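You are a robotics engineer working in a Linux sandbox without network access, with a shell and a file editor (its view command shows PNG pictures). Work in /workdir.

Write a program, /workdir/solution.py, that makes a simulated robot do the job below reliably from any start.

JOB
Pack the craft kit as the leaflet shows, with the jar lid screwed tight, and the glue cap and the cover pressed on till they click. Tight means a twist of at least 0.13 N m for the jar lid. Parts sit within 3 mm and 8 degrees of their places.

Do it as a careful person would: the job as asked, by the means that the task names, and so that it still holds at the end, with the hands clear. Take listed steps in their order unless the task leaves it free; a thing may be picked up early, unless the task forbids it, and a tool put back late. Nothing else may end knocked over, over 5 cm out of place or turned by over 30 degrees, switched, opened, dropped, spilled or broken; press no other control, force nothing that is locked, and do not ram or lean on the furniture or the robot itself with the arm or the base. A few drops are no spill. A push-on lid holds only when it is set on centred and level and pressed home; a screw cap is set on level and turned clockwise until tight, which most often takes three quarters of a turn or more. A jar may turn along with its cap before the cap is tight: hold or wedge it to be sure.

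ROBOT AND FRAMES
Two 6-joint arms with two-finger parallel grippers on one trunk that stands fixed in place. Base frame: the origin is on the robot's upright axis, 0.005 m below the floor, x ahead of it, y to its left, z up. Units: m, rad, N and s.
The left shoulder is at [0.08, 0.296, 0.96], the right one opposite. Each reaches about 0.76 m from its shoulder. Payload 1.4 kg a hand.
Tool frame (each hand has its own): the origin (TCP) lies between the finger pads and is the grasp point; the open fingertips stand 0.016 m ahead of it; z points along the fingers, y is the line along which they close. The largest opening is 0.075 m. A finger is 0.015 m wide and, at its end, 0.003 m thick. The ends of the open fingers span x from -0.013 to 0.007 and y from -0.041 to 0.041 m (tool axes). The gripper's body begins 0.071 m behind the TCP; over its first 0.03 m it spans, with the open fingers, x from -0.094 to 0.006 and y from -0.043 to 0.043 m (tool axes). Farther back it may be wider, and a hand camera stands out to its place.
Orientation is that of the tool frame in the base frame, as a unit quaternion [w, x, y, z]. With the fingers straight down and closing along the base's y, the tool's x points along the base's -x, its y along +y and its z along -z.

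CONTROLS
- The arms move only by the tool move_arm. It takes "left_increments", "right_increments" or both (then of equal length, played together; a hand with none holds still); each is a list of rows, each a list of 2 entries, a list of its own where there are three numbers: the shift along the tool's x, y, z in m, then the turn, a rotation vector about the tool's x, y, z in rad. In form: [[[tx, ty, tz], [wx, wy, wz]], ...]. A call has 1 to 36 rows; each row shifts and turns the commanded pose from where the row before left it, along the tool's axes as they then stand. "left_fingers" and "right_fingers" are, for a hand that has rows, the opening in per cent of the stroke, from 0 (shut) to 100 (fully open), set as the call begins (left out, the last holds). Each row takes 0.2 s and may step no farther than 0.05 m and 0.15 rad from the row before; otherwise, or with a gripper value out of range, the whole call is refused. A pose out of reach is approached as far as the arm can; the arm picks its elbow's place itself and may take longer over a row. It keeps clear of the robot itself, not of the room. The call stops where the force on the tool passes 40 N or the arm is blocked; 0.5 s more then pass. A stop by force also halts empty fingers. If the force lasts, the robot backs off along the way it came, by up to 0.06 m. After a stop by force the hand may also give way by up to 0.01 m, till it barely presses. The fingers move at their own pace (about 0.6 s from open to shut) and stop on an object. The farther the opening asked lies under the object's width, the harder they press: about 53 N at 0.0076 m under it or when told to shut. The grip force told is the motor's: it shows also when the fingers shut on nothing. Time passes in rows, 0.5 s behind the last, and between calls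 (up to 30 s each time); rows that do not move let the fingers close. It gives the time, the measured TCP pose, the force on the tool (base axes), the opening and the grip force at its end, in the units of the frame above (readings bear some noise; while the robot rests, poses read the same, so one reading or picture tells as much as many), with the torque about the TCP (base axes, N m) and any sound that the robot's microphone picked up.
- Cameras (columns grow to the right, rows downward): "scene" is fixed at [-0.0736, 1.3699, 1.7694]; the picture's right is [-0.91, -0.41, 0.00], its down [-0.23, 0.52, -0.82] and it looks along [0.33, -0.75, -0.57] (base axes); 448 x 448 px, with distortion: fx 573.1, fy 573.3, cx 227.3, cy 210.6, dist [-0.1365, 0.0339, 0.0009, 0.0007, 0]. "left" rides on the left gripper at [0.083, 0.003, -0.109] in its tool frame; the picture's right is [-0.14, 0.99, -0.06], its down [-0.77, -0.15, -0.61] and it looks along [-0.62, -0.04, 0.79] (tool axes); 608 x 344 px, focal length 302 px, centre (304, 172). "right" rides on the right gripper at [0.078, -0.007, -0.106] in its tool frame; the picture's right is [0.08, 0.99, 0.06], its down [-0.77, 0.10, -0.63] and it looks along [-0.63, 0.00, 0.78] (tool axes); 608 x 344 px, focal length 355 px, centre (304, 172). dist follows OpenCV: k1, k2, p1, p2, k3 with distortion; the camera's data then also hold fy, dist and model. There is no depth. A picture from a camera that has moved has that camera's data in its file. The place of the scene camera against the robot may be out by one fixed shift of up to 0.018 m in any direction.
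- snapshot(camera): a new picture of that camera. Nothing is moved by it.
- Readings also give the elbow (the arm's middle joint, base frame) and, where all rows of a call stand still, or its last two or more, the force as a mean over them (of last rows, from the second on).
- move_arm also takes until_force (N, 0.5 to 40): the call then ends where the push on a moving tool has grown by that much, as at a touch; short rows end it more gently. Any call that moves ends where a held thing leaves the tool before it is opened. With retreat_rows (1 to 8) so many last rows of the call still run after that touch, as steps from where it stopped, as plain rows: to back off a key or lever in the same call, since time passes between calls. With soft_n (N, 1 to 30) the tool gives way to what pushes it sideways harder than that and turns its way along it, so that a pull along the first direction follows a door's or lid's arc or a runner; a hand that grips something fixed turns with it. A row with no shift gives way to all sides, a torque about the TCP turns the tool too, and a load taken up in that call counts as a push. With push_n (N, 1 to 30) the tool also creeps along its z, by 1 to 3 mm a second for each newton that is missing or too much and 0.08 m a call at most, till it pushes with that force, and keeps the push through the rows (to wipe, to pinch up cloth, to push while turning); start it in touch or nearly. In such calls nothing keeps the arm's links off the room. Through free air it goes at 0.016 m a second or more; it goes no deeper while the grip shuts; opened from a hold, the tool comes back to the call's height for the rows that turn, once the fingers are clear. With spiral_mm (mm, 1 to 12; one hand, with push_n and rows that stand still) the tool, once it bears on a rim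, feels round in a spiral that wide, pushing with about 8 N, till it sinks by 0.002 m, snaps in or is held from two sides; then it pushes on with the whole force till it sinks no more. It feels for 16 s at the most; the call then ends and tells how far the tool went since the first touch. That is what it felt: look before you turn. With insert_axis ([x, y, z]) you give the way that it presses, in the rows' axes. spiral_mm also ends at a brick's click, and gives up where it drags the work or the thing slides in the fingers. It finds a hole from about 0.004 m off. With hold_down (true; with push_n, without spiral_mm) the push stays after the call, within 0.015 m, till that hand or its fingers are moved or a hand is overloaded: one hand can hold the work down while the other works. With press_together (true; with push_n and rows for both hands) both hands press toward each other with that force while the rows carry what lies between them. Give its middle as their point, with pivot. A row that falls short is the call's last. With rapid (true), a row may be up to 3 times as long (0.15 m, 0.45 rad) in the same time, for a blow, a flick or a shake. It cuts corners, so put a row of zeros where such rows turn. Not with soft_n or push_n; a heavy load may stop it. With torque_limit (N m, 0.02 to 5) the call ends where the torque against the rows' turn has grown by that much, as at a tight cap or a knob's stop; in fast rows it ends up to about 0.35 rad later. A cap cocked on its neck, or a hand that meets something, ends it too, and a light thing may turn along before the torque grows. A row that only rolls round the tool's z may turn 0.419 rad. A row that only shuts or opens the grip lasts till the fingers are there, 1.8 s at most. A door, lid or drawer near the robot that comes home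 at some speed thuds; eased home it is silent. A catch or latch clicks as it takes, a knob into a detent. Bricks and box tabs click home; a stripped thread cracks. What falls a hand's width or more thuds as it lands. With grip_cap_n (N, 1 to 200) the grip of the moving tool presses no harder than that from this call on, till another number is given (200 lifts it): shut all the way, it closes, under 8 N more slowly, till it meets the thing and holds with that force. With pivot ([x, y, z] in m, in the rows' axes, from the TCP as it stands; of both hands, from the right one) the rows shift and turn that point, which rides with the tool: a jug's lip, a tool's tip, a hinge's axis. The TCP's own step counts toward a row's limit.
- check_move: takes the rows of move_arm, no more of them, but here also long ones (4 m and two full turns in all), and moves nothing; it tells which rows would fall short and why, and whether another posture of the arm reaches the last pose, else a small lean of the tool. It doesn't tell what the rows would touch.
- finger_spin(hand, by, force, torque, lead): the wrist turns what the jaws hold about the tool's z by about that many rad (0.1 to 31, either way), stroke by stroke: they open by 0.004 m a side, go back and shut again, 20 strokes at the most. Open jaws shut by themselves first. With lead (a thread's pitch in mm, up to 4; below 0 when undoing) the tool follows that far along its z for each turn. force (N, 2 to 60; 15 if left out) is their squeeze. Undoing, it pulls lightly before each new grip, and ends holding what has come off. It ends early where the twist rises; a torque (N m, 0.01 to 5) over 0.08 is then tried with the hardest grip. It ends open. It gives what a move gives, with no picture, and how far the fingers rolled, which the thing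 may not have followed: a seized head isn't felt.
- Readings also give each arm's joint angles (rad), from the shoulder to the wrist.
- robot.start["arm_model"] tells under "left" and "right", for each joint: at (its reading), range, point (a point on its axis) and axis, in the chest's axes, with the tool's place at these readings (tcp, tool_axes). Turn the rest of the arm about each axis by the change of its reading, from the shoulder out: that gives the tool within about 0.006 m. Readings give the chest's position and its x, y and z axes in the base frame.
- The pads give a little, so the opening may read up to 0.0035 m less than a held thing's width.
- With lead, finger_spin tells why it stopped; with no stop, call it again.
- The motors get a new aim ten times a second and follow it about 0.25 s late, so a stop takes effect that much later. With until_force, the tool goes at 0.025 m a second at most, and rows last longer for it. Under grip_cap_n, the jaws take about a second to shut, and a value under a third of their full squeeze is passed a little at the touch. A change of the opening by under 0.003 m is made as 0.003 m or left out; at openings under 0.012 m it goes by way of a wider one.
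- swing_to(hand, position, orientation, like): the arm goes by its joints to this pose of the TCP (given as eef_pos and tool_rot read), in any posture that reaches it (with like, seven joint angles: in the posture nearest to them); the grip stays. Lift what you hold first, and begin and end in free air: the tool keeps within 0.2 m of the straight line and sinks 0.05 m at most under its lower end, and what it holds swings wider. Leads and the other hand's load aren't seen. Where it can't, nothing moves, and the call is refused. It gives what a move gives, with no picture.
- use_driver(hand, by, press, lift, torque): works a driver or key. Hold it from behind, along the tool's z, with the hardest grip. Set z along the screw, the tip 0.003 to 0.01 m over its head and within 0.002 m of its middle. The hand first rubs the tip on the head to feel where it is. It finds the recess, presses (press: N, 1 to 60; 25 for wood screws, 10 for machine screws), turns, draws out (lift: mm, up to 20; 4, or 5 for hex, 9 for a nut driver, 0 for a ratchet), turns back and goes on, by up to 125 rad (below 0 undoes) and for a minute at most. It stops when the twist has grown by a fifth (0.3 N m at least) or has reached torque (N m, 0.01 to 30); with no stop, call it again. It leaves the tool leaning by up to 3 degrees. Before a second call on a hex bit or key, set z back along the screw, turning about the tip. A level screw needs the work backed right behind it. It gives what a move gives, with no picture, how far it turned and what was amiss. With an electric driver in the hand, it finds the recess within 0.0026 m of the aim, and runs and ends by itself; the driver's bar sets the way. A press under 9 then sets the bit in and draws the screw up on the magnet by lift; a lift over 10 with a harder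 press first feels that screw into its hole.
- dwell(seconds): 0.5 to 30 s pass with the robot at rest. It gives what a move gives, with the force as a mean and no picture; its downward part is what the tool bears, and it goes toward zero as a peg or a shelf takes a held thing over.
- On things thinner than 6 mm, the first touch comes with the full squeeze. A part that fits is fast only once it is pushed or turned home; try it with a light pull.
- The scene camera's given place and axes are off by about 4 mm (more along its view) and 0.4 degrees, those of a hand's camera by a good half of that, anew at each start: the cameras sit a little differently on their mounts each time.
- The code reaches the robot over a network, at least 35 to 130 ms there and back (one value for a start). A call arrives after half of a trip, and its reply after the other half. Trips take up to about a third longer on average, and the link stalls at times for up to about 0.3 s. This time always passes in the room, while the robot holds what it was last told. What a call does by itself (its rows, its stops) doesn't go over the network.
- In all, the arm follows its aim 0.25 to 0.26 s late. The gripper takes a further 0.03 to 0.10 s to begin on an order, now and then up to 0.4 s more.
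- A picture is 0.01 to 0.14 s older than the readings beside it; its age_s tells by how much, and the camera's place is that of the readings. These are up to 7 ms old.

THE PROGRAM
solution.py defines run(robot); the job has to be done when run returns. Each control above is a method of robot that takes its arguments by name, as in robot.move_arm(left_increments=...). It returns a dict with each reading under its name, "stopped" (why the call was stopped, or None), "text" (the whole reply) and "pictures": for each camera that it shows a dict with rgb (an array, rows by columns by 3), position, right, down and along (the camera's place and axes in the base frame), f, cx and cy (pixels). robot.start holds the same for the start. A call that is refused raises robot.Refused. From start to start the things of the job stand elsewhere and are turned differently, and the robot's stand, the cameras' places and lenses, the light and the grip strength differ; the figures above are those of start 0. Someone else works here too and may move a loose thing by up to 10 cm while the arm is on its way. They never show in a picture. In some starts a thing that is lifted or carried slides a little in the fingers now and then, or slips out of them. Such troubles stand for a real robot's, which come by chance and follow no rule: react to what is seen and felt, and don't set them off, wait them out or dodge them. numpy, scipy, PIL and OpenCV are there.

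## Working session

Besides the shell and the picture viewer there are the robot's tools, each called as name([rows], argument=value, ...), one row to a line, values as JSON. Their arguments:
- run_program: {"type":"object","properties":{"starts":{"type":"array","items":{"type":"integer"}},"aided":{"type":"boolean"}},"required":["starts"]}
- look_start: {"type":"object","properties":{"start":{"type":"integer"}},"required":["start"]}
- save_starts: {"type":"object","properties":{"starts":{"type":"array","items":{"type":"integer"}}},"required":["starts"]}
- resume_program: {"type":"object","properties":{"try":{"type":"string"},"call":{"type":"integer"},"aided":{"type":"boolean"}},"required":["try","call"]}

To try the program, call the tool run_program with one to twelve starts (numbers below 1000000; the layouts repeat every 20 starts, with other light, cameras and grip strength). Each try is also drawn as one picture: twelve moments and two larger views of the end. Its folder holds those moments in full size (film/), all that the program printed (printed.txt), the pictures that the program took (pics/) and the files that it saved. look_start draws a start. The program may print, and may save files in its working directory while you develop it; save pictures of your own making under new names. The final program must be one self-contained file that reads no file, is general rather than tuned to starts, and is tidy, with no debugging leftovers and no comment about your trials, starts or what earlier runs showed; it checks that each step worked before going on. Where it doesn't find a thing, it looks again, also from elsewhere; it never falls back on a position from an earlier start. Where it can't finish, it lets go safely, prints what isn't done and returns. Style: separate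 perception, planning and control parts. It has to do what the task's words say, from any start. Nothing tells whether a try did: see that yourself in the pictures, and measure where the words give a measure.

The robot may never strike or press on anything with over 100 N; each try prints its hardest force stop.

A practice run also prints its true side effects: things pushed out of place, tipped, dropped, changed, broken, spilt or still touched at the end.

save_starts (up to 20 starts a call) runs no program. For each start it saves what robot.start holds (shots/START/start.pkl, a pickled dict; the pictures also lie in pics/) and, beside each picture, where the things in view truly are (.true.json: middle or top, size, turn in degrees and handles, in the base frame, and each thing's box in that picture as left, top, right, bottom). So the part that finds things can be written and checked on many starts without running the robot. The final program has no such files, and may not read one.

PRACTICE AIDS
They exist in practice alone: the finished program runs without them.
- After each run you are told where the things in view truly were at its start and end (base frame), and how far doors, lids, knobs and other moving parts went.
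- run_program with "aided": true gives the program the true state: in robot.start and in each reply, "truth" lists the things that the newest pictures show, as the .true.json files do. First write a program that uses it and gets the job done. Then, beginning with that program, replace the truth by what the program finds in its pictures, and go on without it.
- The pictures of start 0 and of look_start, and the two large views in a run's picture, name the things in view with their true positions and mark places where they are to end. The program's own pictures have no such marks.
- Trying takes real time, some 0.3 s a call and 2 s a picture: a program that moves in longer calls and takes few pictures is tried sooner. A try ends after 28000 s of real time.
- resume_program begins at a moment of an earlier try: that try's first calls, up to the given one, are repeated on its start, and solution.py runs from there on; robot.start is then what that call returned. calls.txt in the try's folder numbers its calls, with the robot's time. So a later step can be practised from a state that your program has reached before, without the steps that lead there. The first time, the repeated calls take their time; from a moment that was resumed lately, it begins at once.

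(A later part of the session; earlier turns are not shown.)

```bash
cd /workdir; cat src/s6_control.py
```

```text
# ======================================================================================
# Control
# ======================================================================================

STILL = [[0, 0, 0], [0, 0, 0]]
DEAD_BAND = np.array([0.0003, 0.0025, 0.0009, 0.0026, 0.0034, 0.0037])  # how far each joint trails its aim
GUARD_FORCE = 22
HARDEST_GRIP = 200
TIGHT = 0.14
TIGHTENING = [(34, 0.17), (35, 0.16), (36, 0.15), (36, TIGHT)]  # push (N) and twist (N m), as the jar keeps slipping
SCREWING = (2.5, 22)  # rad; a lid that binds sooner, or still doesn't after that, hasn't caught the thread
MOST_STEPS = 30


class Setback(Exception):
    """A step didn't work out. weight is how many further steps that uses up."""

    def __init__(self, reason, weight=2):
        super().__init__(reason)
        self.weight = weight


class Arms:
    """Motions of the two arms, in calibrated poses."""

    def __init__(self, robot, calibration):
        self.robot, self.calibration, self.readings = robot, calibration, robot.start
        self.slack = {hand: np.zeros(6) for hand in HANDS}
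        self.push, self.clicked = 0.0, False

    def joints(self, hand):
        return backward(hand, tool_reading(self.readings, hand))

    def tool(self, hand):
        return self.calibration.tool_at(hand, self.joints(hand))

    def opening(self, hand):
        return self.readings[hand + "_opening"]

    def load(self, hand):
        return self.readings[hand + "_wrist_force"][2]

    def look(self, hand):
        return self.calibration.place(View(self.robot.snapshot(camera=hand)["pictures"][hand], self.readings, hand))

    def play(self, hand, rows, opening=None, **options):
        if opening is not None:
            options[hand + "_fingers"] = float(np.clip(100 * opening / FULL_OPENING, 0, 100))
        for k in range(0, len(rows), 36):
            try:
                self.readings = self.robot.move_arm(**{hand + "_increments": rows[k:k + 36]}, **options)
            except self.robot.Refused as refusal:
                raise Setback(f"refused: {refusal}") from refusal
            self.clicked |= bool(re.search("^heard.*(snap|click)", self.readings["text"], re.MULTILINE))
            if self.readings["stopped"]:
                raise Setback(self.readings["stopped"])

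    def squeeze(self, hand, force):
        self.play(hand, [STILL] * 3, 0, grip_cap_n=force)

    def _aim(self, hand, aims, rest, **options):
        steps = [inverse(a) @ b for a, b in itertools.pairwise(forward(hand, aims)[0])]
        self.play(hand, [[s[:3, 3].tolist(), rotvec(s).tolist()] for s in steps] + [STILL] * rest, **options)

    def follow(self, hand, path, pace=0.04, swing=0.135, rest=1, **options):
        """Runs through the postures at up to pace metres and swing radians a row, easing in and out."""
        path = np.vstack([np.linspace(a, b, 4) for a, b in itertools.pairwise(path)])
        twists = np.array([twist_between(a, b) for a, b in itertools.pairwise(forward(hand, path)[0])])
        gone = np.r_[0, np.cumsum(np.maximum(norm(twists[:, :3]) / pace, norm(twists[:, 3:]) / swing) + 1e-9)]
        speeds = np.r_[0.3, 0.7, np.ones(int(gone[-1]) - 1), 0.7, 0.3] if gone[-1] > 1 else np.ones(1)
        stops = np.r_[0, np.cumsum(speeds)] * gone[-1] / speeds.sum()
        path = np.stack([np.interp(stops, gone, column) for column in path.T], -1)
        aims = [path[0] + self.slack[hand]]
        for before, joints in itertools.pairwise(path):
            self.slack[hand] = np.clip(self.slack[hand] + 4 * (joints - before), -DEAD_BAND, DEAD_BAND)
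            aims.append(joints + self.slack[hand])
        self._aim(hand, aims + self.push * give(hand, path), rest, **options)

    def straight(self, hand, *targets, pace=0.015, **options):
        poses = [nudged(a, t * twist_between(a, b)) for a, b in itertools.pairwise([self.tool(hand), *targets])
                 for t in np.linspace(0, 1, 6)]
        path = self.calibration.joints_for(hand, np.array(poses))
        self.follow(hand, [self.joints(hand), *limited(path[1:] + self.joints(hand) - path[0])], pace, **options)

    def lift(self, hand, height, **options):
        self.straight(hand, shifted(self.tool(hand), UP * height), **options)

    def reach(self, hand, target, tolerance, **options):
        """Goes straight to a pose in free air and makes up for what the soft joints leave."""
        for gain in (1, 0.8, 0.7, 0.6):
            self.straight(hand, nudged(self.tool(hand), gain * twist_between(self.tool(hand), target)), **options)
            miss = twist_between(self.tool(hand), target)
            if norm(miss[:3] * [1, 1, 0.6]) < tolerance and norm(miss[3:]) < 12 * tolerance:
                return
        if norm(miss[:3]) > 0.005:
            raise Setback("the hand doesn't get to its place")

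    def turn(self, hand, centre, angle, **options):
        """Turns about the upright through a point of the tool; returns whether a torque limit ended that, and where."""
        start, stopped = self.tool(hand), False
        axis = frame(apply(start, centre))
        try:
            self.straight(hand, *(axis @ upright(0, 0, 0, share * angle) @ inverse(axis) @ start
                                  for share in np.linspace(0.1, 1, 10)), swing=0.1, **options)
        except Setback as stop:
            if "torque grew" not in str(stop):
                raise
            stopped = True
        return stopped, yaw_of(self.tool(hand) @ inverse(start))

    def bear(self, hand, force):
        """Presses straight down with this force on what the tool touches, or nearly touches."""
        for _ in range(11):
            joints, change = self.joints(hand), np.clip(force - self.load(hand), -12, 7)
            if abs(change) < 2:
                break
            self._aim(hand, joints + np.outer(self.load(hand) + np.linspace(0, change, 3), give(hand, joints)), 3)
        self.push = force

    def ease(self, hand):
        if self.load(hand) > 5:
            self.bear(hand, 2.5)
        self.push = 0.0


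class Packer:
    """Carries the leaflet's steps out."""

    def __init__(self, robot):
        self.scene = Scene()
        self.calibration, self.space = self.scene.calibration, Space(self.scene)
        self.planner, self.arms = Planner(self.scene, self.space), Arms(robot, self.calibration)
        self.working, self.given_up = None, set()
        self.screwed = 0.0

    # ---- getting about and looking

    def travel(self, hand, joints, opening=None, pace=0.045):
        if self.working not in (None, hand):
            self.park()
        scene, self.working = self.scene, hand
        load = scene.hull(scene.held, scene.in_hand) if scene.held else np.zeros((0, 3))
        path, short = self.space.route(hand, self.arms.joints(hand), limited(joints),
                                       self.arms.opening(hand) if opening is None else opening, load)
        if short > 0.02:
            raise Setback("no clear way")
        self.arms.follow(hand, path, pace, rest=2, opening=opening)

    def park(self):
        if self.working:
            self.travel(self.working, parked(self.working), 0.02)
        self.working = None

    def begin(self):
        for hand in HANDS:
            measured = self.calibration.see_fingers(self.arms.look(hand))
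            self.arms.follow(hand, [self.arms.joints(hand), parked(hand)], rest=2)
            if not measured:
                self.calibration.see_fingers(self.arms.look(hand))

    def look_from(self, hand, joints):
        self.travel(hand, joints, 0.003)
        return self.arms.look(hand)

    def observe(self, hand):
        """Looks, and returns the poses of the base and the loose parts that show."""
        view = self.arms.look(hand)
        base = self.scene.observe_base(view)
        return {BASE: None if base is None else level(base), **self.scene.observe_loose(view)}

    def survey(self):
        """Looks all over the table for the base and the missing parts."""
        scene = self.scene
        views = [self.look_from(hand, joints) for hand, joints in self.planner.lookouts()]
        if not scene.base_found:
            scene.find_base(views)
        if not scene.base_found:
            raise Setback("the base doesn't show", 6)
        scene.find_parts([self.calibration.place(view) for view in views], scene.missing())
        self.space.learn()

    def search(self, part):
        """Looks for a part round where it was last."""
        place, views = self.scene.lost[part], []
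        for hand, joints in self.planner.lookouts_on(place):
            views.append(self.look_from(hand, joints))
            base = self.scene.observe_base(views[-1])
            if base is not None and part not in FASTENED and self.scene.observe_seated(views[-1], part, base):
                return
            self.scene.find_parts(views, [part], around(place))
            if part in self.scene.loose:
                return

    def inspect(self, parts):
        """Makes sure that these parts sit in their seats."""
        scene, doubts = self.scene, dict.fromkeys(parts, 0)
        for hand, joints in self.planner.lookouts_on(self.calibration.base[:3, 3]):
            view = self.look_from(hand, joints)
            base = scene.observe_base(view)
            for part in list(doubts) if base is not None else ():
                verdict = scene.observe_seated(view, part, base)
                doubts[part] += verdict is False
                if verdict:
                    del doubts[part]
            if not doubts:
                return
        wrong = [part for part, count in doubts.items() if count > 1]
        for part in wrong:
            scene.lose(part, scene.seat(part))
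        if wrong:
            raise Setback(f"the {wrong[0].name} isn't in its seat")

    # ---- taking and leaving

    def locate(self, move):
        """Looks at the part that the hand is near, and returns its pose if that is still about as planned."""
        seen = self.observe(move.hand)
        if move.part in self.scene.seated and seen[BASE] is not None:
            seen[move.part] = self.scene.seat(move.part, seen[BASE])
        if seen.get(move.part) is None:
            self.scene.lose(move.part, move.start)
            raise Setback(f"the {move.part.name} isn't where it was")
        pose = turned_like(move.part, seen[move.part], move.start)
        change = twist_between(move.start, pose)
        if norm(change[:3]) > 0.012 or norm(change[3:]) > 0.15:
            raise Setback(f"the {move.part.name} has moved")
        return pose

    def holds(self, move):
        """Whether anything is between the shut fingers; a part that has slid may hang by its neck."""
        return 0.005 < self.arms.opening(move.hand) < move.hold.width * self.scene.size + 0.006

    def grip(self, move):
        """Shuts the fingers on the part and returns its pose."""
        hand, arms = move.hand, self.arms
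        standoff = self.planner.standoff(move.part, move.hold, move.start @ move.grasp)
        self.travel(hand, self.calibration.joints_for(hand, shifted(move.start @ move.grasp, standoff)),
                    self.planner.opening(move.hold))
        arms.reach(hand, shifted(self.locate(move) @ move.grasp, standoff - 0.008 * unit(standoff)), 0.0015)
        pose = self.locate(move)
        self.shut_on(move, pose)
        return pose

    def shut_on(self, move, pose):
        self.arms.reach(move.hand, pose @ move.grasp, 0.0012, pace=0.005, rest=2, until_force=GUARD_FORCE)
        self.arms.squeeze(move.hand, move.part.squeeze)
        if abs(self.arms.opening(move.hand) + 0.001 - move.hold.width * self.scene.size) > 0.0045:
            raise Setback(f"the fingers missed the {move.part.name}")

    def take(self, move):
        """Grips the part, once more if the first grip is seen to be off, and lifts it."""
        scene, arms, hand = self.scene, self.arms, move.hand
        pose = self.grip(move)
        scene.observe_grip(arms.look(hand), move.part, pose, move.grasp)
        if norm((inverse(scene.in_hand) - move.grasp)[:3, 3] * [0.5, 0.5, 1]) > 0.0018 * (1 + (move.kind == "relay")):
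            pose = arms.tool(hand) @ scene.in_hand
            arms.play(hand, [STILL] * 2, self.planner.opening(move.hold))
            self.shut_on(move, pose)
            scene.observe_grip(arms.look(hand), move.part, pose, move.grasp)
        arms.lift(hand, 0.025, pace=0.008, rest=2)
        scene.observe_held(arms.look(hand))

    def carry(self, move, height):
        """Brings the held part over its goal."""
        tool = shifted(move.goal, UP * height) @ inverse(self.scene.in_hand)
        self.travel(move.hand, self.calibration.joints_for(move.hand, tool), pace=0.03)
        if not self.holds(move):
            raise Setback(f"the {move.part.name} has slipped out")

    def let_go(self, move):
        arms, hand = self.arms, move.hand
        arms.ease(hand)
        self.scene.held = None
        arms.play(hand, [STILL] * 2, self.planner.opening(move.hold) - 0.006 * (move.kind == "seat"))
        tool = arms.tool(hand)
        arms.straight(hand, shifted(tool, self.planner.standoff(move.part, move.hold, tool)), pace=0.008, rest=2)

    def set_down(self, move):
        arms, scene = self.arms, self.scene
        self.carry(move, 0.025)
        view = arms.look(move.hand)
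        scene.observe_base(view)
        scene.observe_held(view)
        arms.reach(move.hand, shifted(move.goal, UP * 0.006) @ inverse(scene.in_hand), 0.0015, pace=0.005,
                   until_force=GUARD_FORCE)
        arms.straight(move.hand, shifted(move.goal, UP * -0.002) @ inverse(scene.in_hand), pace=0.003)
        scene.loose[move.part] = move.goal
        self.let_go(move)
        self.observe(move.hand)

    # ---- the kinds of move

    def relay(self, move):
        self.take(move)
        self.set_down(move)

    def slide(self, move):
        arms, hand, lift = self.arms, move.hand, UP * 0.002
        self.grip(move)
        try:
            arms.straight(hand, shifted(arms.tool(hand), lift), shifted(move.goal @ move.grasp, lift), pace=0.008)
        finally:
            self.calibration.loosen_base(0.01, arms.tool(hand) @ inverse(move.grasp))
        self.let_go(move)
        self.observe(hand)

    def drag(self, move):
        arms, hand = self.arms, move.hand
        self.travel(hand, self.calibration.joints_for(hand, shifted(move.start @ move.grasp, UP * 0.025)), 0.0)
        tool, pull = self.locate(move) @ move.grasp, (move.goal - move.start)[:3, 3]
        arms.reach(hand, shifted(tool, UP * 0.003), 0.0015, pace=0.005)
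        arms.bear(hand, 5)
        arms.straight(hand, shifted(arms.tool(hand), pull), pace=0.005)
        arms.ease(hand)
        arms.lift(hand, 0.04, pace=0.01, rest=2)
        self.scene.lose(move.part, move.goal)

    def seat(self, move):
        part, scene = move.part, self.scene
        self.take(move)
        self.insert(move)
        scene.seated[part] = scene.place(part)
        if part in (CAP, COVER):
            scene.fast.add(part)
        self.screwed = 0.0
        self.let_go(move)
        if part not in scene.fast:
            self.confirm(move)

    def screw(self, move):
        """One clockwise stroke on the lid.

        Once the lid binds, the hand bears down to hold the jar still. It has to meet the full twist twice, and then
        turns on a little.
        """
        arms, hand, pose = self.arms, move.hand, self.grip(move)
        centre, left = (inverse(arms.tool(hand)) @ pose)[:3, 3] * [1, 0, 1], -yaw_of(inverse(move.start) @ move.goal)
        hard, tight = TIGHTENING[int(np.clip((self.screwed - 10) / 2, 0, len(TIGHTENING) - 1))]
        arms.squeeze(hand, HARDEST_GRIP)
        stops = 0
        for push, twist, most in ((14, 0.05, left), (hard, tight, left), (hard, TIGHT, 0.6), (hard, 0.22, 0.7)):
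            arms.bear(hand, push)
            stopped, gone = arms.turn(hand, centre, -min(left, most), torque_limit=twist)
            stops, left, self.screwed = stops + stopped, left + gone, self.screwed - gone
            if not stopped or left < 0.6:
                break
        arms.ease(hand)
        if stops > 2 and self.screwed < SCREWING[0] or self.screwed > SCREWING[1]:
            arms.bear(hand, 14)
            arms.turn(hand, centre, -yaw_of(inverse(move.start) @ move.goal) - left + 0.3)
            arms.ease(hand)
            self.scene.unseat(LID)
            raise Setback("the lid hasn't caught the thread")
        if stops > 2 and self.scene.fingertips_over(arms.look(hand), LID) > -0.0015:
            self.scene.fast.add(LID)
        self.let_go(move)
        self.confirm(move)

    # ---- putting a part into its seat

    def gauge(self, move, sunk=False):
        """Looks at the held part and its seat; returns the tool, the part and the seat as they appear."""
        scene, view = self.scene, self.arms.look(move.hand)
        base = scene.observe_base(view)
        rim_merges = move.part is COVER and (view.tool @ scene.in_hand)[2, 3] < self.calibration.table + 0.04
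        if base is None or not (rim_merges or scene.observe_held(view, sunk) or sunk):
            raise Setback(f"lost sight of the {move.part.name} or its seat")
        pose = view.tool @ scene.in_hand
        seat = turned_like(move.part, scene.seat(move.part, base), pose)
        if norm((seat - move.goal)[:3, 3]) > 0.02:
            raise Setback("the base has moved")
        return view.tool, pose, seat

    def line_up(self, move, offset, tolerance):
        """Corrects by sight till the part hangs level at this offset from its seat; returns its height over it."""
        for attempt in range(7):
            tool, pose, seat = self.gauge(move)
            target, rim = shifted(seat, offset), move.part.shape.rim * self.scene.size
            misses = apply(target, rim) - apply(pose, rim)
            if norm(misses * [1, 1, 0.45]).max() < tolerance * (1 + 0.15 * attempt):
                return (pose - seat)[2, 3]
            self.arms.reach(move.hand, target @ inverse(pose) @ tool, tolerance, pace=0.005, until_force=GUARD_FORCE)
        raise Setback(f"the {move.part.name} can't be lined up")

    def insert(self, move):
        """Lowers the part into its seat. Further attempts aim off along the line of sight, the least sure direction."""
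        part, hand, arms = move.part, move.hand, self.arms
        entry, rest = part.entry * self.scene.size, {LID: 0.0045, CAP: 0.0015, COVER: 0.002}.get(part, 0)
        self.carry(move, 0.075 if part is COVER else entry + 0.02)
        for aside in (0, 0, 0.0015, -0.0015):
            if part is COVER:
                self.line_up(move, UP * 0.072, 0.003)
            ahead = unit(np.cross(arms.tool(hand)[:3, 1], UP))
            height = self.line_up(move, UP * (entry + 0.003) + aside * ahead, 0.0011 if part is COVER else 0.0008)
            arms.lift(hand, rest - height - 0.002, pace=0.003, rest=2)
            self.calibration.loosen_base(0.001)
            _, pose, seat = self.gauge(move, sunk=True)
            heights = apply(inverse(seat) @ pose, part.shape.rim * self.scene.size)[:, 2] - rest
            sunk = heights.max() < 0.66 * min(entry, 0.011) and np.ptp(heights) < 0.45 * entry
            if sunk and (part not in (CAP, COVER) or self.press_home(move)):
                return
            arms.ease(hand)
            arms.lift(hand, entry + 0.004, pace=0.006)
        raise Setback(f"the {part.name} doesn't go in")

    def press_home(self, move):
        """Presses harder and harder till there is a click; returns whether there was one."""
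        for force in (6, 12, 18, 24, 29, 33):
            if not self.arms.clicked:
                if force > 0.6 * move.part.squeeze:
                    self.arms.squeeze(move.hand, force / 0.6)
                self.arms.bear(move.hand, force)
        return self.arms.clicked

    def confirm(self, move):
        view = self.arms.look(move.hand)
        base = self.scene.observe_base(view)
        if base is None or not self.scene.observe_seated(view, move.part, base):
            self.inspect([move.part])

    # ---- the job

    def execute(self, move):
        self.arms.clicked = False
        try:
            getattr(self, move.kind)(move)
        except Setback:
            self.planner.failures.append((move.hand, (move.goal if self.scene.held else move.start) @ move.grasp))
            self.recover(move)
            raise

    def recover(self, move):
        """Leaves the hand empty and raised; a part that it still holds goes back to where it was taken."""
        scene, arms, hand = self.scene, self.arms, move.hand
        arms.ease(hand)
        if scene.held and self.holds(move):
            try:
                arms.lift(hand, 0.07 if move.part is COVER else 0.03, pace=0.008)
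                return self.set_down(move._replace(kind="relay", goal=move.start))
            except Setback as setback:
                print(setback)
        if scene.held:
            scene.lose(move.part, arms.tool(hand))
        if self.working == hand:
            arms.play(hand, [STILL] * 2, self.planner.opening(move.hold) if move.hold else 0)
            arms.lift(hand, 0.04, pace=0.01)

    def step(self, part):
        """Does the next thing that this part needs."""
        scene = self.scene
        if scene.base_found:
            for other in scene.missing():
                if other in scene.lost and (other is part or other not in self.given_up):
                    self.search(other)
        for _ in range(2):
            if not scene.base_found or part in scene.missing() or set(scene.missing()) - self.given_up:
                self.survey()
        self.given_up = set(scene.missing())
        if part in self.given_up:
            raise Setback(f"the {part.name} doesn't show", 12)
        move = self.planner.next_move(part)
        if not move:
            self.survey()
            raise Setback(f"no way to get at the {part.name}", 10)
        if part is COVER and move.kind == "seat":
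            self.inspect([other for other in scene.seated if other not in CARRIER.values()])
        self.execute(move)

    def pack(self):
        self.begin()
        budget = dict.fromkeys(PARTS, MOST_STEPS)
        while (undone := self.scene.undone()) and budget[undone[0]] > 0:
            try:
                budget[undone[0]] -= 1
                self.step(undone[0])
            except Setback as setback:
                budget[undone[0]] -= setback.weight
                print(setback)
        self.park()


def run(robot):
    packer = Packer(robot)
    try:
        packer.pack()
    except Setback as setback:
        print(setback)
    undone = packer.scene.undone()
    print("Not done: " + ", ".join(part.name for part in undone) if undone else "The kit is packed.")
```

```bash
cd /workdir; cat src/s4_find.py; cat src/s1b_kit.py
```

```text
ON_TABLE = [0.005, 0.005, 0.0012, 0.004, 0.004, 0.1]
ASKEW = [0.005, 0.005, 0.004, 0.08, 0.08, 0.1]
FIRM_IN_HAND = [0.003, 0.0005, 0.003, 0.0001, 0.003, 0.0001]
SLID_IN_HAND = [0.004, 0.0005, 0.004, 0.0001, 0.1, 0.0001]
COVER_SWAY = np.array([0, 0, 0, 0.01, 0, 0.015])
IN_SEAT = [0.001, 0.001, 0.003, 0.06, 0.06, 0.03]
LEVEL_IN_SEAT = [0.0008, 0.0008, 0.0002, 0.002, 0.002, 0.02]
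WORK_AREA = np.array([[0.1, -0.7], [0.9, 0.7]])


def table_grid(area, step, z):
    x, y = np.meshgrid(*(np.arange(low, high, step) for low, high in area.T), indexing="ij")
    return np.stack([x, y, z + 0 * x], -1)


def around(place):
    return place[:2] + np.array([[-0.15], [0.15]])


def posed(points, places, yaws):
    """The points of a part, for each of many places and turns."""
    return places[:, None] + points @ turns(2, -yaws)


def facing(view, places):
    away = view.camera[:3, 3] - places
    return np.arctan2(away[:, 1], away[:, 0])


def colour_score(view, patches, size, places, yaws, mask):
    """From 0 to 1 for each place: whether the patches that show have their colours."""
    score = np.ones(len(places))
    for colour, points in patches:
        pixels = view.pixels(posed(points * size, places, yaws))
        shows = view.within(pixels, mask)
        score *= ((view.likeness(colour, pixels) * shows).sum(1) + 0.06) / (shows.sum(1) + 0.1)
    return score


def candidates(view, part, size, table, area, count):
    """The poses on the table at which colours and edges most suggest the part."""
    places = table_grid(area, 0.005 if part is COVER else 0.0025, table).reshape(-1, 3)
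    pixels = view.pixels(places + UP * part.patches[0][1][0, 2] * size)
    busy = cv2.dilate((norm(view.edge_field) > 0.15).astype(np.uint8), np.ones((61, 61), np.uint8)) & view.free
    places = places[view.within(pixels, busy) & (norm(places - view.camera[:3, 3]) < 0.7)]
    yaws = facing(view, places)
    keep = colour_score(view, part.patches[:1], size, places, yaws, view.free) > 0.4
    places, yaws = places[keep], yaws[keep]
    if part.period:
        steps = np.arange(0, part.period, 0.07 if part is COVER else 0.175)
        places, yaws = np.repeat(places, len(steps), 0), np.tile(steps, len(places))
    score = np.ones(len(places))
    for patch in part.patches[::-1]:
        score = score * colour_score(view, [patch], size, places, yaws, view.free)
        places, yaws, score = places[score > 0.15], yaws[score > 0.15], score[score > 0.15]
    marks = part.shape.edges(np.array([0 if part.period else 250, 0, 350.0]))
    marks = marks[::len(marks) // 40 + 1]
    pixels, normals = view.edge_pixels(posed(marks[:, :3] * size, places, yaws), posed(marks[:, 3:6], 0 * places, yaws))
    score = np.sqrt(score) * (sample(view.edge_field, pixels) * doubled(normals)).sum(2).mean(1)
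    poses = []
    while len(poses) < count and score.max(initial=0) > 0.05:
        best = score.argmax()
        poses.append(upright(*places[best], yaws[best]))
        score[norm(places - places[best]) < 0.006] = 0
    return poses


class Sighting(Fit):
    """A fit of a part, scored by its edges and its colours."""

    def __init__(self, view, part, size, guess, leeway=ON_TABLE, hidden_by=(), search=0, axes=np.eye(3), group=None):
        leeway = np.r_[leeway[:5], leeway[5] if part.period else 1e-3]
        super().__init__(view, group or part.shape, size, guess, leeway, hidden_by, search, axes=axes)
        place, eye = self.pose[None, :3, 3], apply(inverse(self.pose), view.camera[:3, 3]) / size
        turn = rot(UP * (0 if part.period else facing(view, place)[0] - yaw_of(self.pose)))
        neighbours = Group(group.members[1:] if group else [])
        base_shows_through = group and part in (ROLL, JAR)
        patches = [(colour, points[neighbours.shows(points @ turn.T, eye)] @ (self.pose[:3, :3] @ turn).T)
                   for colour, points in part.patches[:1 if base_shows_through else None]]
        self.colours = colour_score(view, patches, size, place, np.zeros(1), self.mask)[0]
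        self.score = self.quality * self.colours**0.3


def base_candidates(view, size, table):
    """Poses at which the base would cover the most teal and the least of anything else."""
    cell = 0.005
    places = table_grid(WORK_AREA, cell, table + 0.012)
    pixels = view.pixels(places)
    evidence = ((2 * view.likeness("teal", pixels) - 1) * view.within(pixels, view.free)).astype(np.float32)
    offsets, found = table_grid(np.array([[-30, -30], [30.5, 30.5]]) * cell, cell, 0) / size, []
    for yaw in np.arange(0, np.pi, 0.087):
        x, y, _ = np.moveaxis(offsets @ rot(UP * yaw), -1, 0)
        distance = outline_distance(x, y, *BASE.shape.outline)
        score = cv2.filter2D(evidence, -1, (distance < 0) * 1.0)
        score -= cv2.filter2D(np.maximum(evidence, 0), -1, (distance > 3) * 1.0)
        found.append((score.max() / (distance < 0).sum(), *places.reshape(-1, 3)[score.argmax(), :2], yaw))
    share, x, y, yaw = max(found)
    return share, [upright(x, y, table, yaw + flip) for flip in (0, np.pi)]


class Scene:
    """Where everything is believed to be."""

    SEEN = 0.42

    def __init__(self):
        self.calibration = Calibration()
        self.loose = {}
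        self.seated = {}
        self.fast = set()
        self.lost = {}
        self.held, self.in_hand = None, None
        self.base_found = False

    @property
    def size(self):
        return self.calibration.size

    def seat(self, part, base=None):
        return (self.calibration.base if base is None else base) @ frame(self.place(part) * self.size)

    def place(self, part):
        """Where the part sits in the base, or is to; cap and lid go where their bottle and jar were seen."""
        under = self.seated.get(CARRIER.get(part), part.seat)
        return self.seated.get(part, np.r_[under[:2], part.seat[2]])

    def in_kit(self, part):
        """The part's shape among what is seated. The base counts the edges of the seated parts as its own."""
        others = [other for other in (BASE, *self.seated) if other not in (part, COVER)]
        return Group([(part.shape, np.zeros(3), 1)] +
                     [(other.shape, self.place(other) - self.place(part), 3 * (part is BASE)) for other in others])

    def poses(self):
        return {BASE: self.calibration.base, **{part: self.seat(part) for part in self.seated}, **self.loose}

    def missing(self):
        return [part for part in PARTS if part not in self.loose and part not in self.seated]

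    def undone(self):
        return [part for part in PARTS if part not in (self.fast if part in FASTENED else self.seated)]

    def unseat(self, part):
        self.loose[part] = self.seat(part)
        del self.seated[part]

    def lose(self, part, pose):
        """Notes that the part has gone from about this pose."""
        self.lost[part] = np.r_[pose[:2, 3], self.calibration.table]
        self.loose.pop(part, None)
        self.seated.pop(part, None)
        self.fast.discard(part)
        self.held = None if part is self.held else self.held
        self.base_found &= part is not BASE

    def hull(self, part, pose):
        return apply(pose, part.shape.hull * self.size)

    def in_front(self, view, part, pose):
        """Hulls of the opaque things that may hide this one."""
        reach = norm((pose - view.camera)[:2, 3]) + (0.15 if part in (BASE, COVER) else -0.015)
        poses = self.loose if part is BASE or part in self.seated else self.poses()
        poses = {other: at for other, at in poses.items() if norm((at - view.camera)[:2, 3]) < reach}
        if self.held:
            poses[self.held] = view.tool @ self.in_hand
        hulls = [self.hull(other, at) for other, at in poses.items() if other not in (part, BASE, COVER)]
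        return [hull for hull in hulls if apply(inverse(view.camera), hull)[:, 2].min() > 0.01]

    def on_base(self, pose):
        return outline_distance(*apply(inverse(self.calibration.base), pose[:3, 3])[:2] / self.size,
                                *BASE.shape.outline) < 0

    def flat(self, pose):
        """Whether a part at this pose stands on the bare table."""
        return tilt_of(pose) < 0.035 and pose[2, 3] < self.calibration.table + 0.012 and not self.on_base(pose)

    def settled(self, pose):
        return upright(*pose[:2, 3], self.calibration.table, yaw_of(pose)) if self.flat(pose) else pose

    def sight(self, view, part, pose, search, hidden_by=()):
        leeway = np.multiply(ON_TABLE if self.flat(pose) else ASKEW, [1, 1, 1 + 2 * (part is COVER), 1, 1, 1])
        return Sighting(view, part, self.size, pose, leeway, hidden_by, search)

    def find_base(self, views):
        """Finds the base with no idea of where it is, and calibrates the arms on it."""
        calibration, wide = self.calibration, [0.02] * 3 + [0.06] * 3
        leads = [(*base_candidates(calibration.place(view), self.size, calibration.table), view) for view in views]
        fits = [Fit(view, BASE.shape, self.size, pose, wide, search=16, spread=5)
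                for _, poses, view in sorted(leads, key=lambda lead: -lead[0])[:5] for pose in poses]
        fits = [Fit(fit.view, BASE.shape, self.size, fit.pose, wide, search=6) for fit in fits]
        best = max(fits, key=lambda fit: fit.quality * min(fit.share / 0.6, 1))
        if best.quality < 0.58 or best.share < 0.4:
            return
        calibration.loosen_base(0.1, best.pose)
        self.base_found = calibration.see_base(best.view, best)
        for *_, view in sorted(leads, key=lambda lead: -lead[0]):
            if view is not best.view:
                fit = Fit(calibration.place(view), BASE.shape, self.size, calibration.base, wide, search=56, spread=5)
                fit = Fit(view, BASE.shape, self.size, fit.pose, wide, search=6)
                if fit.share > 0.3 and fit.quality > 0.85 * best.quality:
                    calibration.see_base(view, fit)

    def find_parts(self, views, parts, area=WORK_AREA):
        """Looks for these parts; each gets the free place that the views agree on most."""
        claims = []
        for part in parts:
            self.loose.pop(part, None)
        for part in parts:
            leads = [self.sight(view, part, pose, 10 * (part is COVER))
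                     for view in views for pose in self._guesses(view, part, area)]
            leads = sorted((s for s in leads if s.score > self.SEEN and s.share > 0.4), key=lambda s: -s.score * s.share)
            for _ in range(6):
                if not leads:
                    break
                pose = self.settled(leads[0].pose)
                leads = [s for s in leads if norm((s.pose - pose)[:2, 3]) > 0.008]
                checks = [self.sight(view, part, pose, 6) for view in views]
                claims.append((sum(max(s.score - 0.35, -0.15) * s.share**2 for s in checks), part, pose))
        for evidence, part, pose in sorted(claims, key=lambda claim: -claim[0]):
            if evidence > 0.05 and part not in self.loose and not self._taken(part, pose):
                self.loose[part] = pose

    def _guesses(self, view, part, area):
        """Likely poses on the table; for a part that has been lost, also on the base and askew in its seat."""
        table = self.calibration.table
        poses = [pose for pose in candidates(view, part, self.size, table, area, 3) if not self.on_base(pose)]
        if part in self.lost:
            raised = candidates(view, part, self.size, table + 15 * self.size, area, 3)
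            if part is COVER:
                return poses + [Fit(view, HANDLE, self.size, pose, [0.03] * 3 + [0.2] * 3, search=10).pose
                                for pose in raised]
            poses += filter(self.on_base, raised)
            poses += [shifted(self.seat(part), UP * part.entry * self.size * share) for share in (0, 0.5, 1)]
        return poses

    def _taken(self, part, pose):
        return any(outline_distance(*apply(inverse(at), pose[:3, 3])[:2] / self.size, *other.shape.outline) < 2
                   for other, at in self.poses().items() if other not in (BASE, CARRIER.get(part)) and part is not COVER)

    def observe_base(self, view):
        """Follows the base and returns its pose as it appears in this view, or None if it doesn't."""
        calibration, leeway = self.calibration, [0.01, 0.01, 0.003, 0.007, 0.007, 0.04]
        shape = self.in_kit(BASE)
        hidden_by = self.in_front(calibration.place(view), BASE, calibration.base)
        fit = Fit(view, shape, self.size, calibration.base, leeway, hidden_by, search=16)
        if fit.count < (60 if self.held and fit.quality > 0.65 else 120):
            return None
        if fit.quality < (0.42 if self.held is COVER or COVER in self.seated else 0.55):
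            fits = [fit] + [Fit(view, shape, self.size, pose, leeway, hidden_by, search=30, spread=5)
                            for pose in (calibration.base, *base_candidates(view, self.size, calibration.table)[1])]
            margins = [fit.quality - (0.43 if norm((fit.pose - calibration.base)[:3, 3]) < 0.015 else
                                      0.6 if fit.count > 250 else 1) for fit in fits]
            fit, self.base_found = fits[np.argmax(margins)], max(margins) > 0
            if not self.base_found:
                return None
        self.base_found, seen = True, inverse(view.camera) @ fit.pose
        if not calibration.see_base(view, fit, gate=25):
            calibration.loosen_base(0.02, fit.pose)
            calibration.see_base(view, fit)
        return calibration.place(view).camera @ frame(seen[:3, 3] * self.size / fit.size, seen[:3, :3])

    def _sight_held(self, view, guess, leeway, search, group=None, part=None):
        closing = view.tool[:3, 1]
        ahead = unit(np.cross(closing, UP))
        axes = np.c_[ahead, closing, np.cross(ahead, closing)]
        leeway = leeway + COVER_SWAY * (self.held is COVER)
        return Sighting(view, part or self.held, self.size, guess, leeway, (), search, axes, group)

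    def observe_grip(self, view, part, pose, grasp):
        """Measures how a part that hasn't been lifted yet sits in the shut fingers."""
        self.loose.pop(part, None)
        self.held = part
        play = twist_between(inverse(grasp), inverse(view.tool) @ pose) * [1, 0, 1, 0, 1, 0]
        self.in_hand = nudged(inverse(grasp), play)
        sighting = self._sight_held(view, view.tool @ self.in_hand, FIRM_IN_HAND, 20)
        for _ in range(2):
            sighting = self._sight_held(view, sighting.pose, FIRM_IN_HAND, 0)
        if sighting.quality > self.SEEN:
            self.in_hand = inverse(view.tool) @ sighting.pose

    def observe_held(self, view, sunk=False):
        """Follows the part, which may have slid in the fingers; returns whether it was seen there."""
        guess = view.tool @ self.in_hand
        turned, group = turned_like(self.held, guess, self.seat(self.held)), self.in_kit(self.held) if sunk else None
        best = self._sight_held(view, turned, SLID_IN_HAND, 14, group)
        if best.quality > 0.48 and best.departure() < 1.5:
            best = self._sight_held(view, turned, FIRM_IN_HAND, 0, group)
        else:
            slides = [nudged(turned, np.r_[-UP * drop, view.tool[:3, 1] * pitch])
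                      for drop in (0, 0.007, 0.014, 0.021)[:1 if sunk else 4] for pitch in (0, -0.2, 0.2)]
            best = max([best] + [self._sight_held(view, pose, SLID_IN_HAND, 14, group) for pose in slides],
                       key=lambda s: s.quality * s.count / (s.count + 15) - 0.3 * norm(twist_between(turned, s.pose)[3:]))
            best = self._sight_held(view, best.pose, SLID_IN_HAND, 0, group)
            unturned = self._sight_held(view, frame(best.pose[:3, 3], turned[:3, :3]), FIRM_IN_HAND, 0, group)
            best = unturned if unturned.quality > best.quality - 0.025 else best
        if best.quality > self.SEEN:
            self.in_hand = inverse(view.tool) @ best.pose @ inverse(turned) @ guess
        return best.quality > self.SEEN

    def fingertips_over(self, view, part):
        """How far over the foot of the upright part between them the fingertips are."""
        guesses = [level(view.tool @ frame((PAD[0], 0, TIP + height))) for height in np.arange(-0.024, 0.007, 0.006)]
        best = max((self._sight_held(view, guess, FIRM_IN_HAND, 8, part=part) for guess in guesses),
                   key=lambda s: s.quality * s.count / (s.count + 15))
        return (inverse(view.tool) @ best.pose)[2, 3] - TIP

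    def observe_seated(self, view, part, base):
        """Whether the part is seen in its seat; None if this view can't tell."""
        seat, group = base @ frame(part.seat * self.size), self.in_kit(part)
        hidden_by = self.in_front(view, part, seat)
        free = Sighting(view, part, self.size, seat, IN_SEAT, hidden_by, 12, group=group)
        if free.share < 0.4 or free.count < 25:
            return None
        flush, off = Sighting(view, part, self.size, seat, LEVEL_IN_SEAT, hidden_by, group=group), inverse(seat) @ free.pose
        highest = 0.0055 if part is LID and part not in self.fast else 0.0025
        askew = norm(off[:2, 3]) > 0.0028 or not -0.0035 < off[2, 3] < highest or tilt_of(off) > 0.09
        best = flush if askew else free
        if best.quality < max(free.quality - 0.05, self.SEEN) or best.score < (0.14 if best.quality > 0.65 else 0.22):
            return False
        if part not in FASTENED:
            off = inverse(seat) @ flush.pose
            self.seated[part] = part.seat + np.r_[np.clip(off[:2, 3] / self.size, -0.8, 0.8), 0]
        return True

    def observe_loose(self, view):
        """Follows the loose parts, looks round for those that are gone, and returns the poses of the ones seen."""
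        seen, gone = {}, []
        for part, pose in list(self.loose.items()):
            distance = norm(apply(pose, UP * part.shape.height * self.size) - view.camera[:3, 3])
            if distance < 0.45:
                sighting = self.sight(view, part, pose, 5 // max(distance, 0.14), self.in_front(view, part, pose))
                if (sighting.share > 0.3 or sighting.count > 60) and (sighting.score > self.SEEN or sighting.quality > 0.51):
                    self.loose[part] = self.settled(sighting.pose)
                    seen[part] = level(sighting.pose) if self.flat(sighting.pose) else sighting.pose
                elif sighting.share > 0.6 and sighting.score < 0.25 and sighting.quality < self.SEEN and distance < 0.35:
                    self.lose(part, pose)
                    gone.append(part)
        for part in gone:
            self.find_parts([view], [part], around(self.lost[part]))
        return seen | {part: self.loose[part] for part in gone if part in self.loose}


def ring(radius, z, arc=None):
    """Points round the axis; with arc, only that many rad to each side of the x axis."""
    angles = np.linspace(-arc, arc, 4) if arc else np.arange(8) * np.pi / 4
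    return np.c_[radius * np.cos(angles), radius * np.sin(angles), z + 0 * angles]


def spots(xs, ys, z):
    return np.array([(x, y, z) for x in xs for y in ys], float)


class Hold(NamedTuple):
    """A place to grip: the fingertips' height, the width, the direction across it (None: any), a handicap."""

    height: float
    width: float
    across: float | None = 0.0
    at: tuple = (0, 0)
    handicap: float = 0.0
    room: float = 16


class Part:
    """A kind of thing in the kit.

    period: the turn after which it looks the same (0 if round). seat: its place in the base.
    patches: (colour, points) that tell it from the others; a round part's x axis faces the camera.
    squeeze: the grip force for it. entry: how far over its seat it begins to engage.
    """

    def __init__(self, name, shape, period, seat, holds, patches, squeeze=25, entry=7):
        self.name, self.shape, self.period, self.holds, self.patches = name, shape, period, holds, patches
        self.seat, self.squeeze, self.entry = np.array(seat, float), squeeze, entry


def turned_like(part, pose, model):
    """Of the poses in which the part looks the same, the one nearest to the model."""
    turn = yaw_of(inverse(pose) @ model)
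    return pose @ upright(0, 0, 0, turn - wrap(turn, part.period) if part.period else turn)


def chalk(colour, x):
    shape = Shape((15, 66, 0), 15).block((15, 65.9, 0), 0.65, 14.6)
    for y in (-12.3, 12.3):
        shape.lines((-7.55, y, 1), (-7.55, y, 15.1), (7.55, y, 15.1), (7.55, y, 1))
    return Part(colour + " chalk", shape, np.pi, (x, -26, 10),
                [Hold(8.3, 15), Hold(8.3, 66, np.pi / 2, handicap=0.6), Hold(7.5, 15, at=(0, 20), handicap=2)],
                [("black", ring(4, 15)), (colour, spots((-3, 3), (18, 28), 15)),
                 (colour, spots((-3, 3), (-18, -28), 15)), ("not black", ring(24, 7))])


CHALKS = [chalk(colour, -92 + 33 * i) for i, colour in enumerate(("orange", "yellow", "grey", "pink"))]
STAMP = Part("stamp",
             Shape((30, 30, 0), 27).block((29.9, 29.9, 0), 4.4, 26.7)
             .loops(disc(5.66), 27.5, contrast=DARKER).loops(disc(10.13), 27.5, contrast=DARK_LINE),
             np.pi / 2, (45, -40, 10), [Hold(10.5, 30)],
             [("ink", ring(1.5, 27)), ("wood", ring(12, 27))])
SPOOL = Part("spool",
             Shape(disc(17), 42).cone(16.1, 4, 16.1, 38, contrast=REDDER).cone(17, 38, 17, 41.6)
             .loops(disc(17), 0.1, 41.8).loops(disc(16.1), 4.2, contrast=REDDER)
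             .loops(disc(17), 37.9, contrast=LESS_RED).loops(disc(5), 41.6, contrast=DARKER),
             0, (40, 41, 17), [Hold(16, 34)],
             [("yarn", ring(16, 22, 0.8)), ("pale wood", ring(11, 42)), ("not black", ring(16, 22, 0.8))], entry=24)
ROLL = Part("sticker roll",
            Shape(disc(21), 20).cone(20.9, 0, 20.9, 19.9).loops(disc(20.9), 0.1, 19.9).pocket(disc(12.3), 1, 19.4),
            0, (84, -1, 17), [Hold(4.5, 42)],
            [("white", ring(16.5, 20)), ("shade", ring(4, 20))], entry=12)
BOTTLE = Part("glue bottle",
              Shape(disc(13), 60).cone(13.1, 0, 13.1, 39).cone(13.1, 39, 11, 43.6)
              .cone(5.6, 45, 5.6, 50).cone(5.6, 50, 2.1, 60).loops(disc(13.1), 1)
              .loops(disc(13.1), 10.7, contrast=DARKER).loops(disc(13.1), 15.6, contrast=LIGHTER)
              .loops(disc(11), 43.6).loops(disc(5.6), 44.8).loops(disc(2.1), 60),
              0, (-85, 40, 10), [Hold(17, 26)],
              [("blue", ring(13, 13, 0.8)), ("label", ring(13, 37, 0.8)), ("white", ring(8, 45))], squeeze=18)
JAR = Part("glitter jar",
           Shape(disc(18), 43).cone(17.9, 0, 17.9, 32, opaque=False).cone(16.8, 2, 16.8, 30, contrast=GOLDEN)
           .loops(disc(17.8), 0).loops(disc(16.8), 1.9, 30, contrast=GOLDEN).loops(disc(15.4), 42.3),
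           0, (-22, 40, 10), [Hold(14, 36)],
           [("glitter", ring(11, 30.6)), ("dim glitter", ring(16.8, 16, 0.8)), ("clear", ring(-15.4, 38, 0.6))])
CAP = Part("glue cap",
           Shape(disc(8.8), 20).cone(8.3, 0, 7.5, 19.8).loops(disc(8.3), 0.4).loops(disc(7.5), 19.8),
           0, (-85, 40, 54.6), [Hold(5, 17)],
           [("red", ring(3, 20)), ("red", ring(8, 10, 0.5)),
            ("not red", np.vstack([spots([0], (-16, 16), 10), (-15, 0, 20), (15, 0, 0)]))], entry=16)
LID = Part("jar lid",
           Shape(disc(18.5), 11).cone(18.4, 0, 18.4, 10.7).loops(disc(18.4), 0.8).loops(disc(18.2), 10.7),
           0, (-22, 40, 45), [Hold(2.5, 37)],
           [("black", ring(13, 11)), ("not black", ring(29, 5))], entry=8.5)
HANDLE = Shape((70, 16, 0), 101.5).block((68.6, 15.3, 0), 81, 99.6)
COVER = Part("cover",
             Shape((234.6, 144.3, 10), 101.5, 2.5).block((68.6, 15.3, 0), 81, 99.6)
             .loops((231.9, 141.7, 9), 1.3, contrast=TEAL_LINE),
             np.pi, (0, 0, 4.5),
             [Hold(85, 16, np.pi / 2), Hold(85, 70, handicap=0.7), Hold(85, 16, np.pi / 2, (-16, 0), 4)],
             [("teal", ring(4, 99)), ("teal", spots((-29, -15, 15, 29), [0], 99)),
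              ("not teal", spots((-50, 0, 50), (-30, 30), 92))], squeeze=45, entry=12.5)
CARRIER = {CAP: BOTTLE, LID: JAR}
FASTENED = [CAP, LID, COVER]
PARTS = CHALKS + [STAMP, SPOOL, ROLL, BOTTLE, JAR] + FASTENED


def base_shape():
    shape = Shape((240, 150, 12.5), 41, 3).block((240, 150, 12.5), 0, 4.5).block((226.4, 136.2, 6.5), 4.5, 17)
    for part in CHALKS + [STAMP, BOTTLE, JAR]:
        shape.pocket(part.shape.outline + [1.6, 1.6, 0 if part.period else 0.8], 10, 15.8, part.seat[:2])
    for part in CHALKS:
        shape.loops((12.2, 56.4, 0), 10, at=part.seat[:2])
    for part, radius, top in ((SPOOL, 3.8, 40), (ROLL, 11.3, 28.2)):
        shape.cone(radius, 17, radius, top, part.seat[:2]).loops(disc(radius), 17, top, at=part.seat[:2])
    return shape


BASE = Part("base", base_shape(), 2 * np.pi, (0, 0, 0),
            [Hold(20, 22.6, None, (84, -1))] + [Hold(11.5, 16.4, 0, (x, -26), 0.2, 13) for x in (-9.5, -75.5)], [], 45)
BY_THE_ROLL = Hold(21.5, 42, None, (84, -1))  # for the base, once the roll covers its hub
FINGERTIP = [(-26.8, 0, -10), (-6.6, 0, 16), (5.3, 0, 16), (5.3, 2.7, 16), (5.3, 7.8, -12)]

# Colours as (middle, spread) of the tones that View.tones gives.
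TABLE_TONE = (0.07, -0.18, 5.0)
PALETTE = {
    "teal": ((-0.75, 0.12, -0.33), (0.19, 0.16, 0.35)), "black": ((-0.03, 0.14, -1.1), (0.08, 0.13, 0.23)),
    "orange": ((0.55, -0.3, -0.26), (0.11, 0.19, 0.25)), "yellow": ((0.08, -0.78, -0.13), (0.09, 0.22, 0.25)),
    "grey": ((-0.08, 0.22, -0.2), (0.05, 0.08, 0.2)), "pink": ((0.5, 0.45, -0.11), (0.13, 0.13, 0.22)),
    "ink": ((0.02, 0.0, -1.0), (0.12, 0.18, 0.24)), "wood": ((0.11, -0.15, -0.12), (0.06, 0.1, 0.18)),
    "yarn": ((0.65, -0.17, -0.56), (0.12, 0.23, 0.35)), "pale wood": ((0.11, -0.11, -0.03), (0.06, 0.1, 0.2)),
    "white": ((-0.06, 0.14, 0.18), (0.04, 0.07, 0.18)), "shade": ((-0.04, 0.08, -1.05), (0.08, 0.13, 0.38)),
    "blue": ((-0.1, 0.3, -0.85), (0.15, 0.2, 0.33)), "label": ((-0.02, 0.05, -0.02), (0.05, 0.09, 0.27)),
    "red": ((0.83, -0.06, -0.77), (0.18, 0.32, 0.4)), "clear": ((-0.03, 0.1, 0.09), (0.04, 0.06, 0.17)),
    "glitter": ((0.04, -0.1, -0.09), (0.045, 0.085, 0.17)), "dim glitter": ((0.05, -0.07, -0.39), (0.045, 0.09, 0.25)),
}
```

```bash
cd /workdir/dev; cat ctx; ./ctx 031_start150 '640,730' 'bottle' | cut -c1-220
```

```text
#!/bin/bash
# ctx RUN_startN from,to [parts-regex to keep among fits]
sed -n "$2p" /workdir/runs/$1/log.txt | awk -v k="${3:-base}" '/^    fit/{if($0!~k)next; key=$2$3; if(key==last){n++; if(n>1)next}else n=0; last=key} / pic [0-9]+$/{next} /seated|dep /{next} 1' | sed -E 's/ +/ /g; s/\{.until_force.: 22\}/uf/' | cut -c1-${W:-130}
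 fit 105 glue bottle q0.73 c0.74 sh1.00 n186 [-3.4 1. 2.7 -0. 0.2 0. ]
 #273 move r n2 t404.4 [ 381.2 -434.9 819.9] F [ 2.5 -1. -0.4] Mz -0.01 o 0.04 
 fit 106 glue bottle q0.73 c0.73 sh1.00 n188 [ 0.4 0.1 0.4 -0. 0. 0. ]
 #275 move r n14 t408.1 [ 382.9 -436. 775.7] F [ 0.5 -0.8 0.5] Mz 0.03 o 0.04 uf 
 #276 move r n3 t409.3 [ 382.4 -435.4 774.1] F [-0.1 0.1 1.7] Mz 0.04 o 0.04 uf 
 #277 move r n3 t411.4 [ 382. -435.1 772.5] F [ 0.3 0.6 -1. ] Mz -0.04 o 0.0242 {'grip_cap_n': 18} 
 fit 107 glue bottle q0.80 c0.43 sh0.59 n116 [ 0.6 -0.2 0.6 -0. -0. -0. ]
 fit 107 glue bottle q0.80 c0.43 sh0.59 n116 [-0. 0. 0.1 -0. -0. -0. ]
 #279 move r n2 t412.7 [ 382.1 -435.1 772.5] F [-0.1 0.4 -0.4] Mz -0.01 o 0.0402 
 #280 move r n3 t413.9 [ 382.3 -435.7 774.7] F [-1.6 1.8 0. ] Mz 0.01 o 0.0402 uf 
 #281 move r n3 t416.2 [ 381.9 -435.4 774.6] F [0.3 0.2 1. ] Mz -0.02 o 0.0242 {'grip_cap_n': 18} 
 fit 108 glue bottle q0.78 c0.45 sh0.60 n117 [ 0.3 -0. -0.1 -0. -0. -0. ]
 fit 108 glue bottle q0.78 c0.45 sh0.60 n117 [-0. 0. 0. 0. 0. 0.]
 #283 move r n8 t418.5 [ 382.3 -435.1 800.3] F [ 0.7 -0.6 -2. ] Mz 0.05 o 0.0242 
 fit 109 glue bottle q0.80 c0.37 sh0.61 n119 [-0.1 0. 0.1 0. 0. 0. ]
 fit 109 glue bottle q0.80 c0.37 sh0.61 n119 [-0.1 0. 0.1 0. 0. 0. ]
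 #285 move r n18 t422.9 [ 511.8 -179.4 810.2] F [0.2 0.5 0.5] Mz 0.02 o 0.0242 
 fit 110 glue bottle q0.80 c0.03 sh0.61 n122 [-0. 0. -0.5 -0.1 0.5 0. ]
 fit 110 glue bottle q0.79 c0.03 sh0.61 n121 [-0.1 -0. 0. -0. 0.1 0. ]
 gauge [-2.3 0.8 26. 0.1 0.5 0. ] TRUE [-0.2 -1.7] z[25.3 83.3] tilt0 yaw179.0
 #287 move r n7 t425.2 [ 514.5 -180.9 792.8] F [3.1 1. 0.2] Mz 0.03 o 0.0242 uf 
 #288 move r n2 t426.1 [ 513.1 -180.7 793.6] F [ 5.2 1.7 -0.7] Mz -0.02 o 0.0242 uf 
 #289 move r n2 t427.1 [ 512.9 -179.9 793.8] F [ 6.1 1.9 -0.6] Mz -0.01 o 0.0242 uf 
 #290 move r n2 t428.0 [ 513.2 -180.9 793.4] F [ 0.1 0.8 -1.6] Mz -0.02 o 0.0242 uf 
 fit 111 glue bottle q0.80 c0.01 sh0.61 n121 [ 0.1 0.1 -0.5 -0.1 0.4 -0. ]
 fit 111 glue bottle q0.80 c0.01 sh0.61 n120 [ 0. -0. -0.1 -0. 0. -0. ]
 gauge [-1. -0.6 8.8 -0.3 0. -0. ] TRUE [ 0.5 -0.5] z[ 7.3 66.3] tilt0 yaw179.0
 #292 move r n2 t429.3 [ 514.5 -180.2 794.6] F [-3.9 -0.6 -0.1] Mz -0.04 o 0.0242 uf 
 fit 112 glue bottle q0.81 c0.02 sh0.61 n122 [ 0.1 0.1 -0.5 -0.1 0.4 0. ]
 fit 112 glue bottle q0.81 c0.02 sh0.61 n121 [ 0. 0. -0.1 -0. 0.1 0. ]
 gauge [ 0.6 0.4 10.3 0.2 -0.1 -0. ] TRUE [-0.7 0.2] z[ 9.3 67.3] tilt0 yaw179.0
 #294 move r n9 t432.0 [ 513.5 -179.9 788.2] F [-1.6 -0.3 7.3] Mz 0.0 o 0.0242 
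 fit 113 glue bottle q0.57 c0.02 sh0.56 n101 [ 3.5 1. -4.7 -0.1 0.5 0. ]
 fit 113 glue bottle q0.56 c0.02 sh0.57 n102 [ 3.2 0.9 -3.8 -0. 0. 0. ]
 gaugeS [ 2.6 0.8 1.7 -0. 0.2 0. ] TRUE [ 0.5 -0.5] z[ 3.3 65.3] tilt7 yaw180.0
 #296 move r n5 t433.8 [ 513.5 -179.7 789.1] F [-6.5 -2.1 1.6] Mz -0.01 o 0.0242 
 #297 move r n2 t435.0 [ 515.2 -179.6 787.7] F [ 0.3 -0.3 0.6] Mz 0.0 o 0.0343 
 #298 move r n12 t437.9 [ 515.7 -180.2 844.6] F [-2.1 0.1 -2.1] Mz 0.0 o 0.0343 
 fit 114 glue bottle q0.37 c0.03 sh1.00 n173 [-1. 1. 1.1 -4.2 1.1 -0. ]
 fit 114 glue bottle q0.31 c0.04 sh1.00 n173 [ 0.9 0.8 0. -0. -0. 0. ]
 DOUBT glue bottle False TRUE [ 4.6 -16. ] z[-3.7 43.3] tilt75 yaw192.0
 #300 move r n10 t441.0 [ 431.1 -257.9 935.8] F [5.1 1.6 0.5] Mz -0.01 o 0.0046 
 fit 115 glue bottle q0.47 c0.27 sh1.00 n179 [ -3. 1.1 -5.3 3.5 -13.8 -0. ]
 fit 115 glue bottle q0.32 c0.17 sh1.00 n180 [-0.2 -1.4 -0. -0. -0. 0. ]
 DOUBT glue bottle False TRUE [ 4.6 -16. ] z[-3.7 43.3] tilt75 yaw192.0
 #302 move r n11 t444.2 [ 471.1 -261.1 937.7] F [ 0.2 0.6 -0.8] Mz -0.01 o 0.0046 
 fit 116 glue bottle q0.46 c0.17 sh1.00 n170 [-0. -0.7 -0.5 7.3 2.7 0. ]
 fit 116 glue bottle q0.41 c0.15 sh1.00 n175 [ 0.5 -2.3 -0.1 0. 0. -0. ]
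 DOUBT glue bottle False TRUE [ 4.6 -16. ] z[-3.7 43.3] tilt75 yaw192.0
 #304 move r n23 t449.8 [ 419.8 -281.2 935.3] F [-1. 1. 0.1] Mz 0.05 o 0.0046 
 fit 117 glue bottle q0.46 c0.24 sh1.00 n168 [ -0.3 0.2 -1. 9.5 -10.3 0. ]
 fit 117 glue bottle q0.38 c0.08 sh1.00 n178 [-0.2 -1.1 -0. 0. -0. -0. ]
 DOUBT glue bottle False TRUE [ 4.6 -16. ] z[-3.7 43.3] tilt75 yaw192.0
SETBACK the glue bottle isn't in its seat
 #306 move r n2 t451.8 [ 419.6 -281.2 934.7] F [0.3 0. 0.2] Mz 0.04 o 0.0406 
 #307 move r n8 t454.0 [ 420.7 -281.2 974.9] F [2.1 0.3 1.5] Mz -0.02 o 0.0406 
 #308 move r n10 t456.7 [ 483.7 -171.9 936.6] F [ 1.6 -0.1 0. ] Mz -0.01 o 0.0052 
 fit 118 glue bottle q0.46 c0.10 sh1.00 n169 [-3. -0.8 -4.7 -0.2 -6.9 0. ]
```

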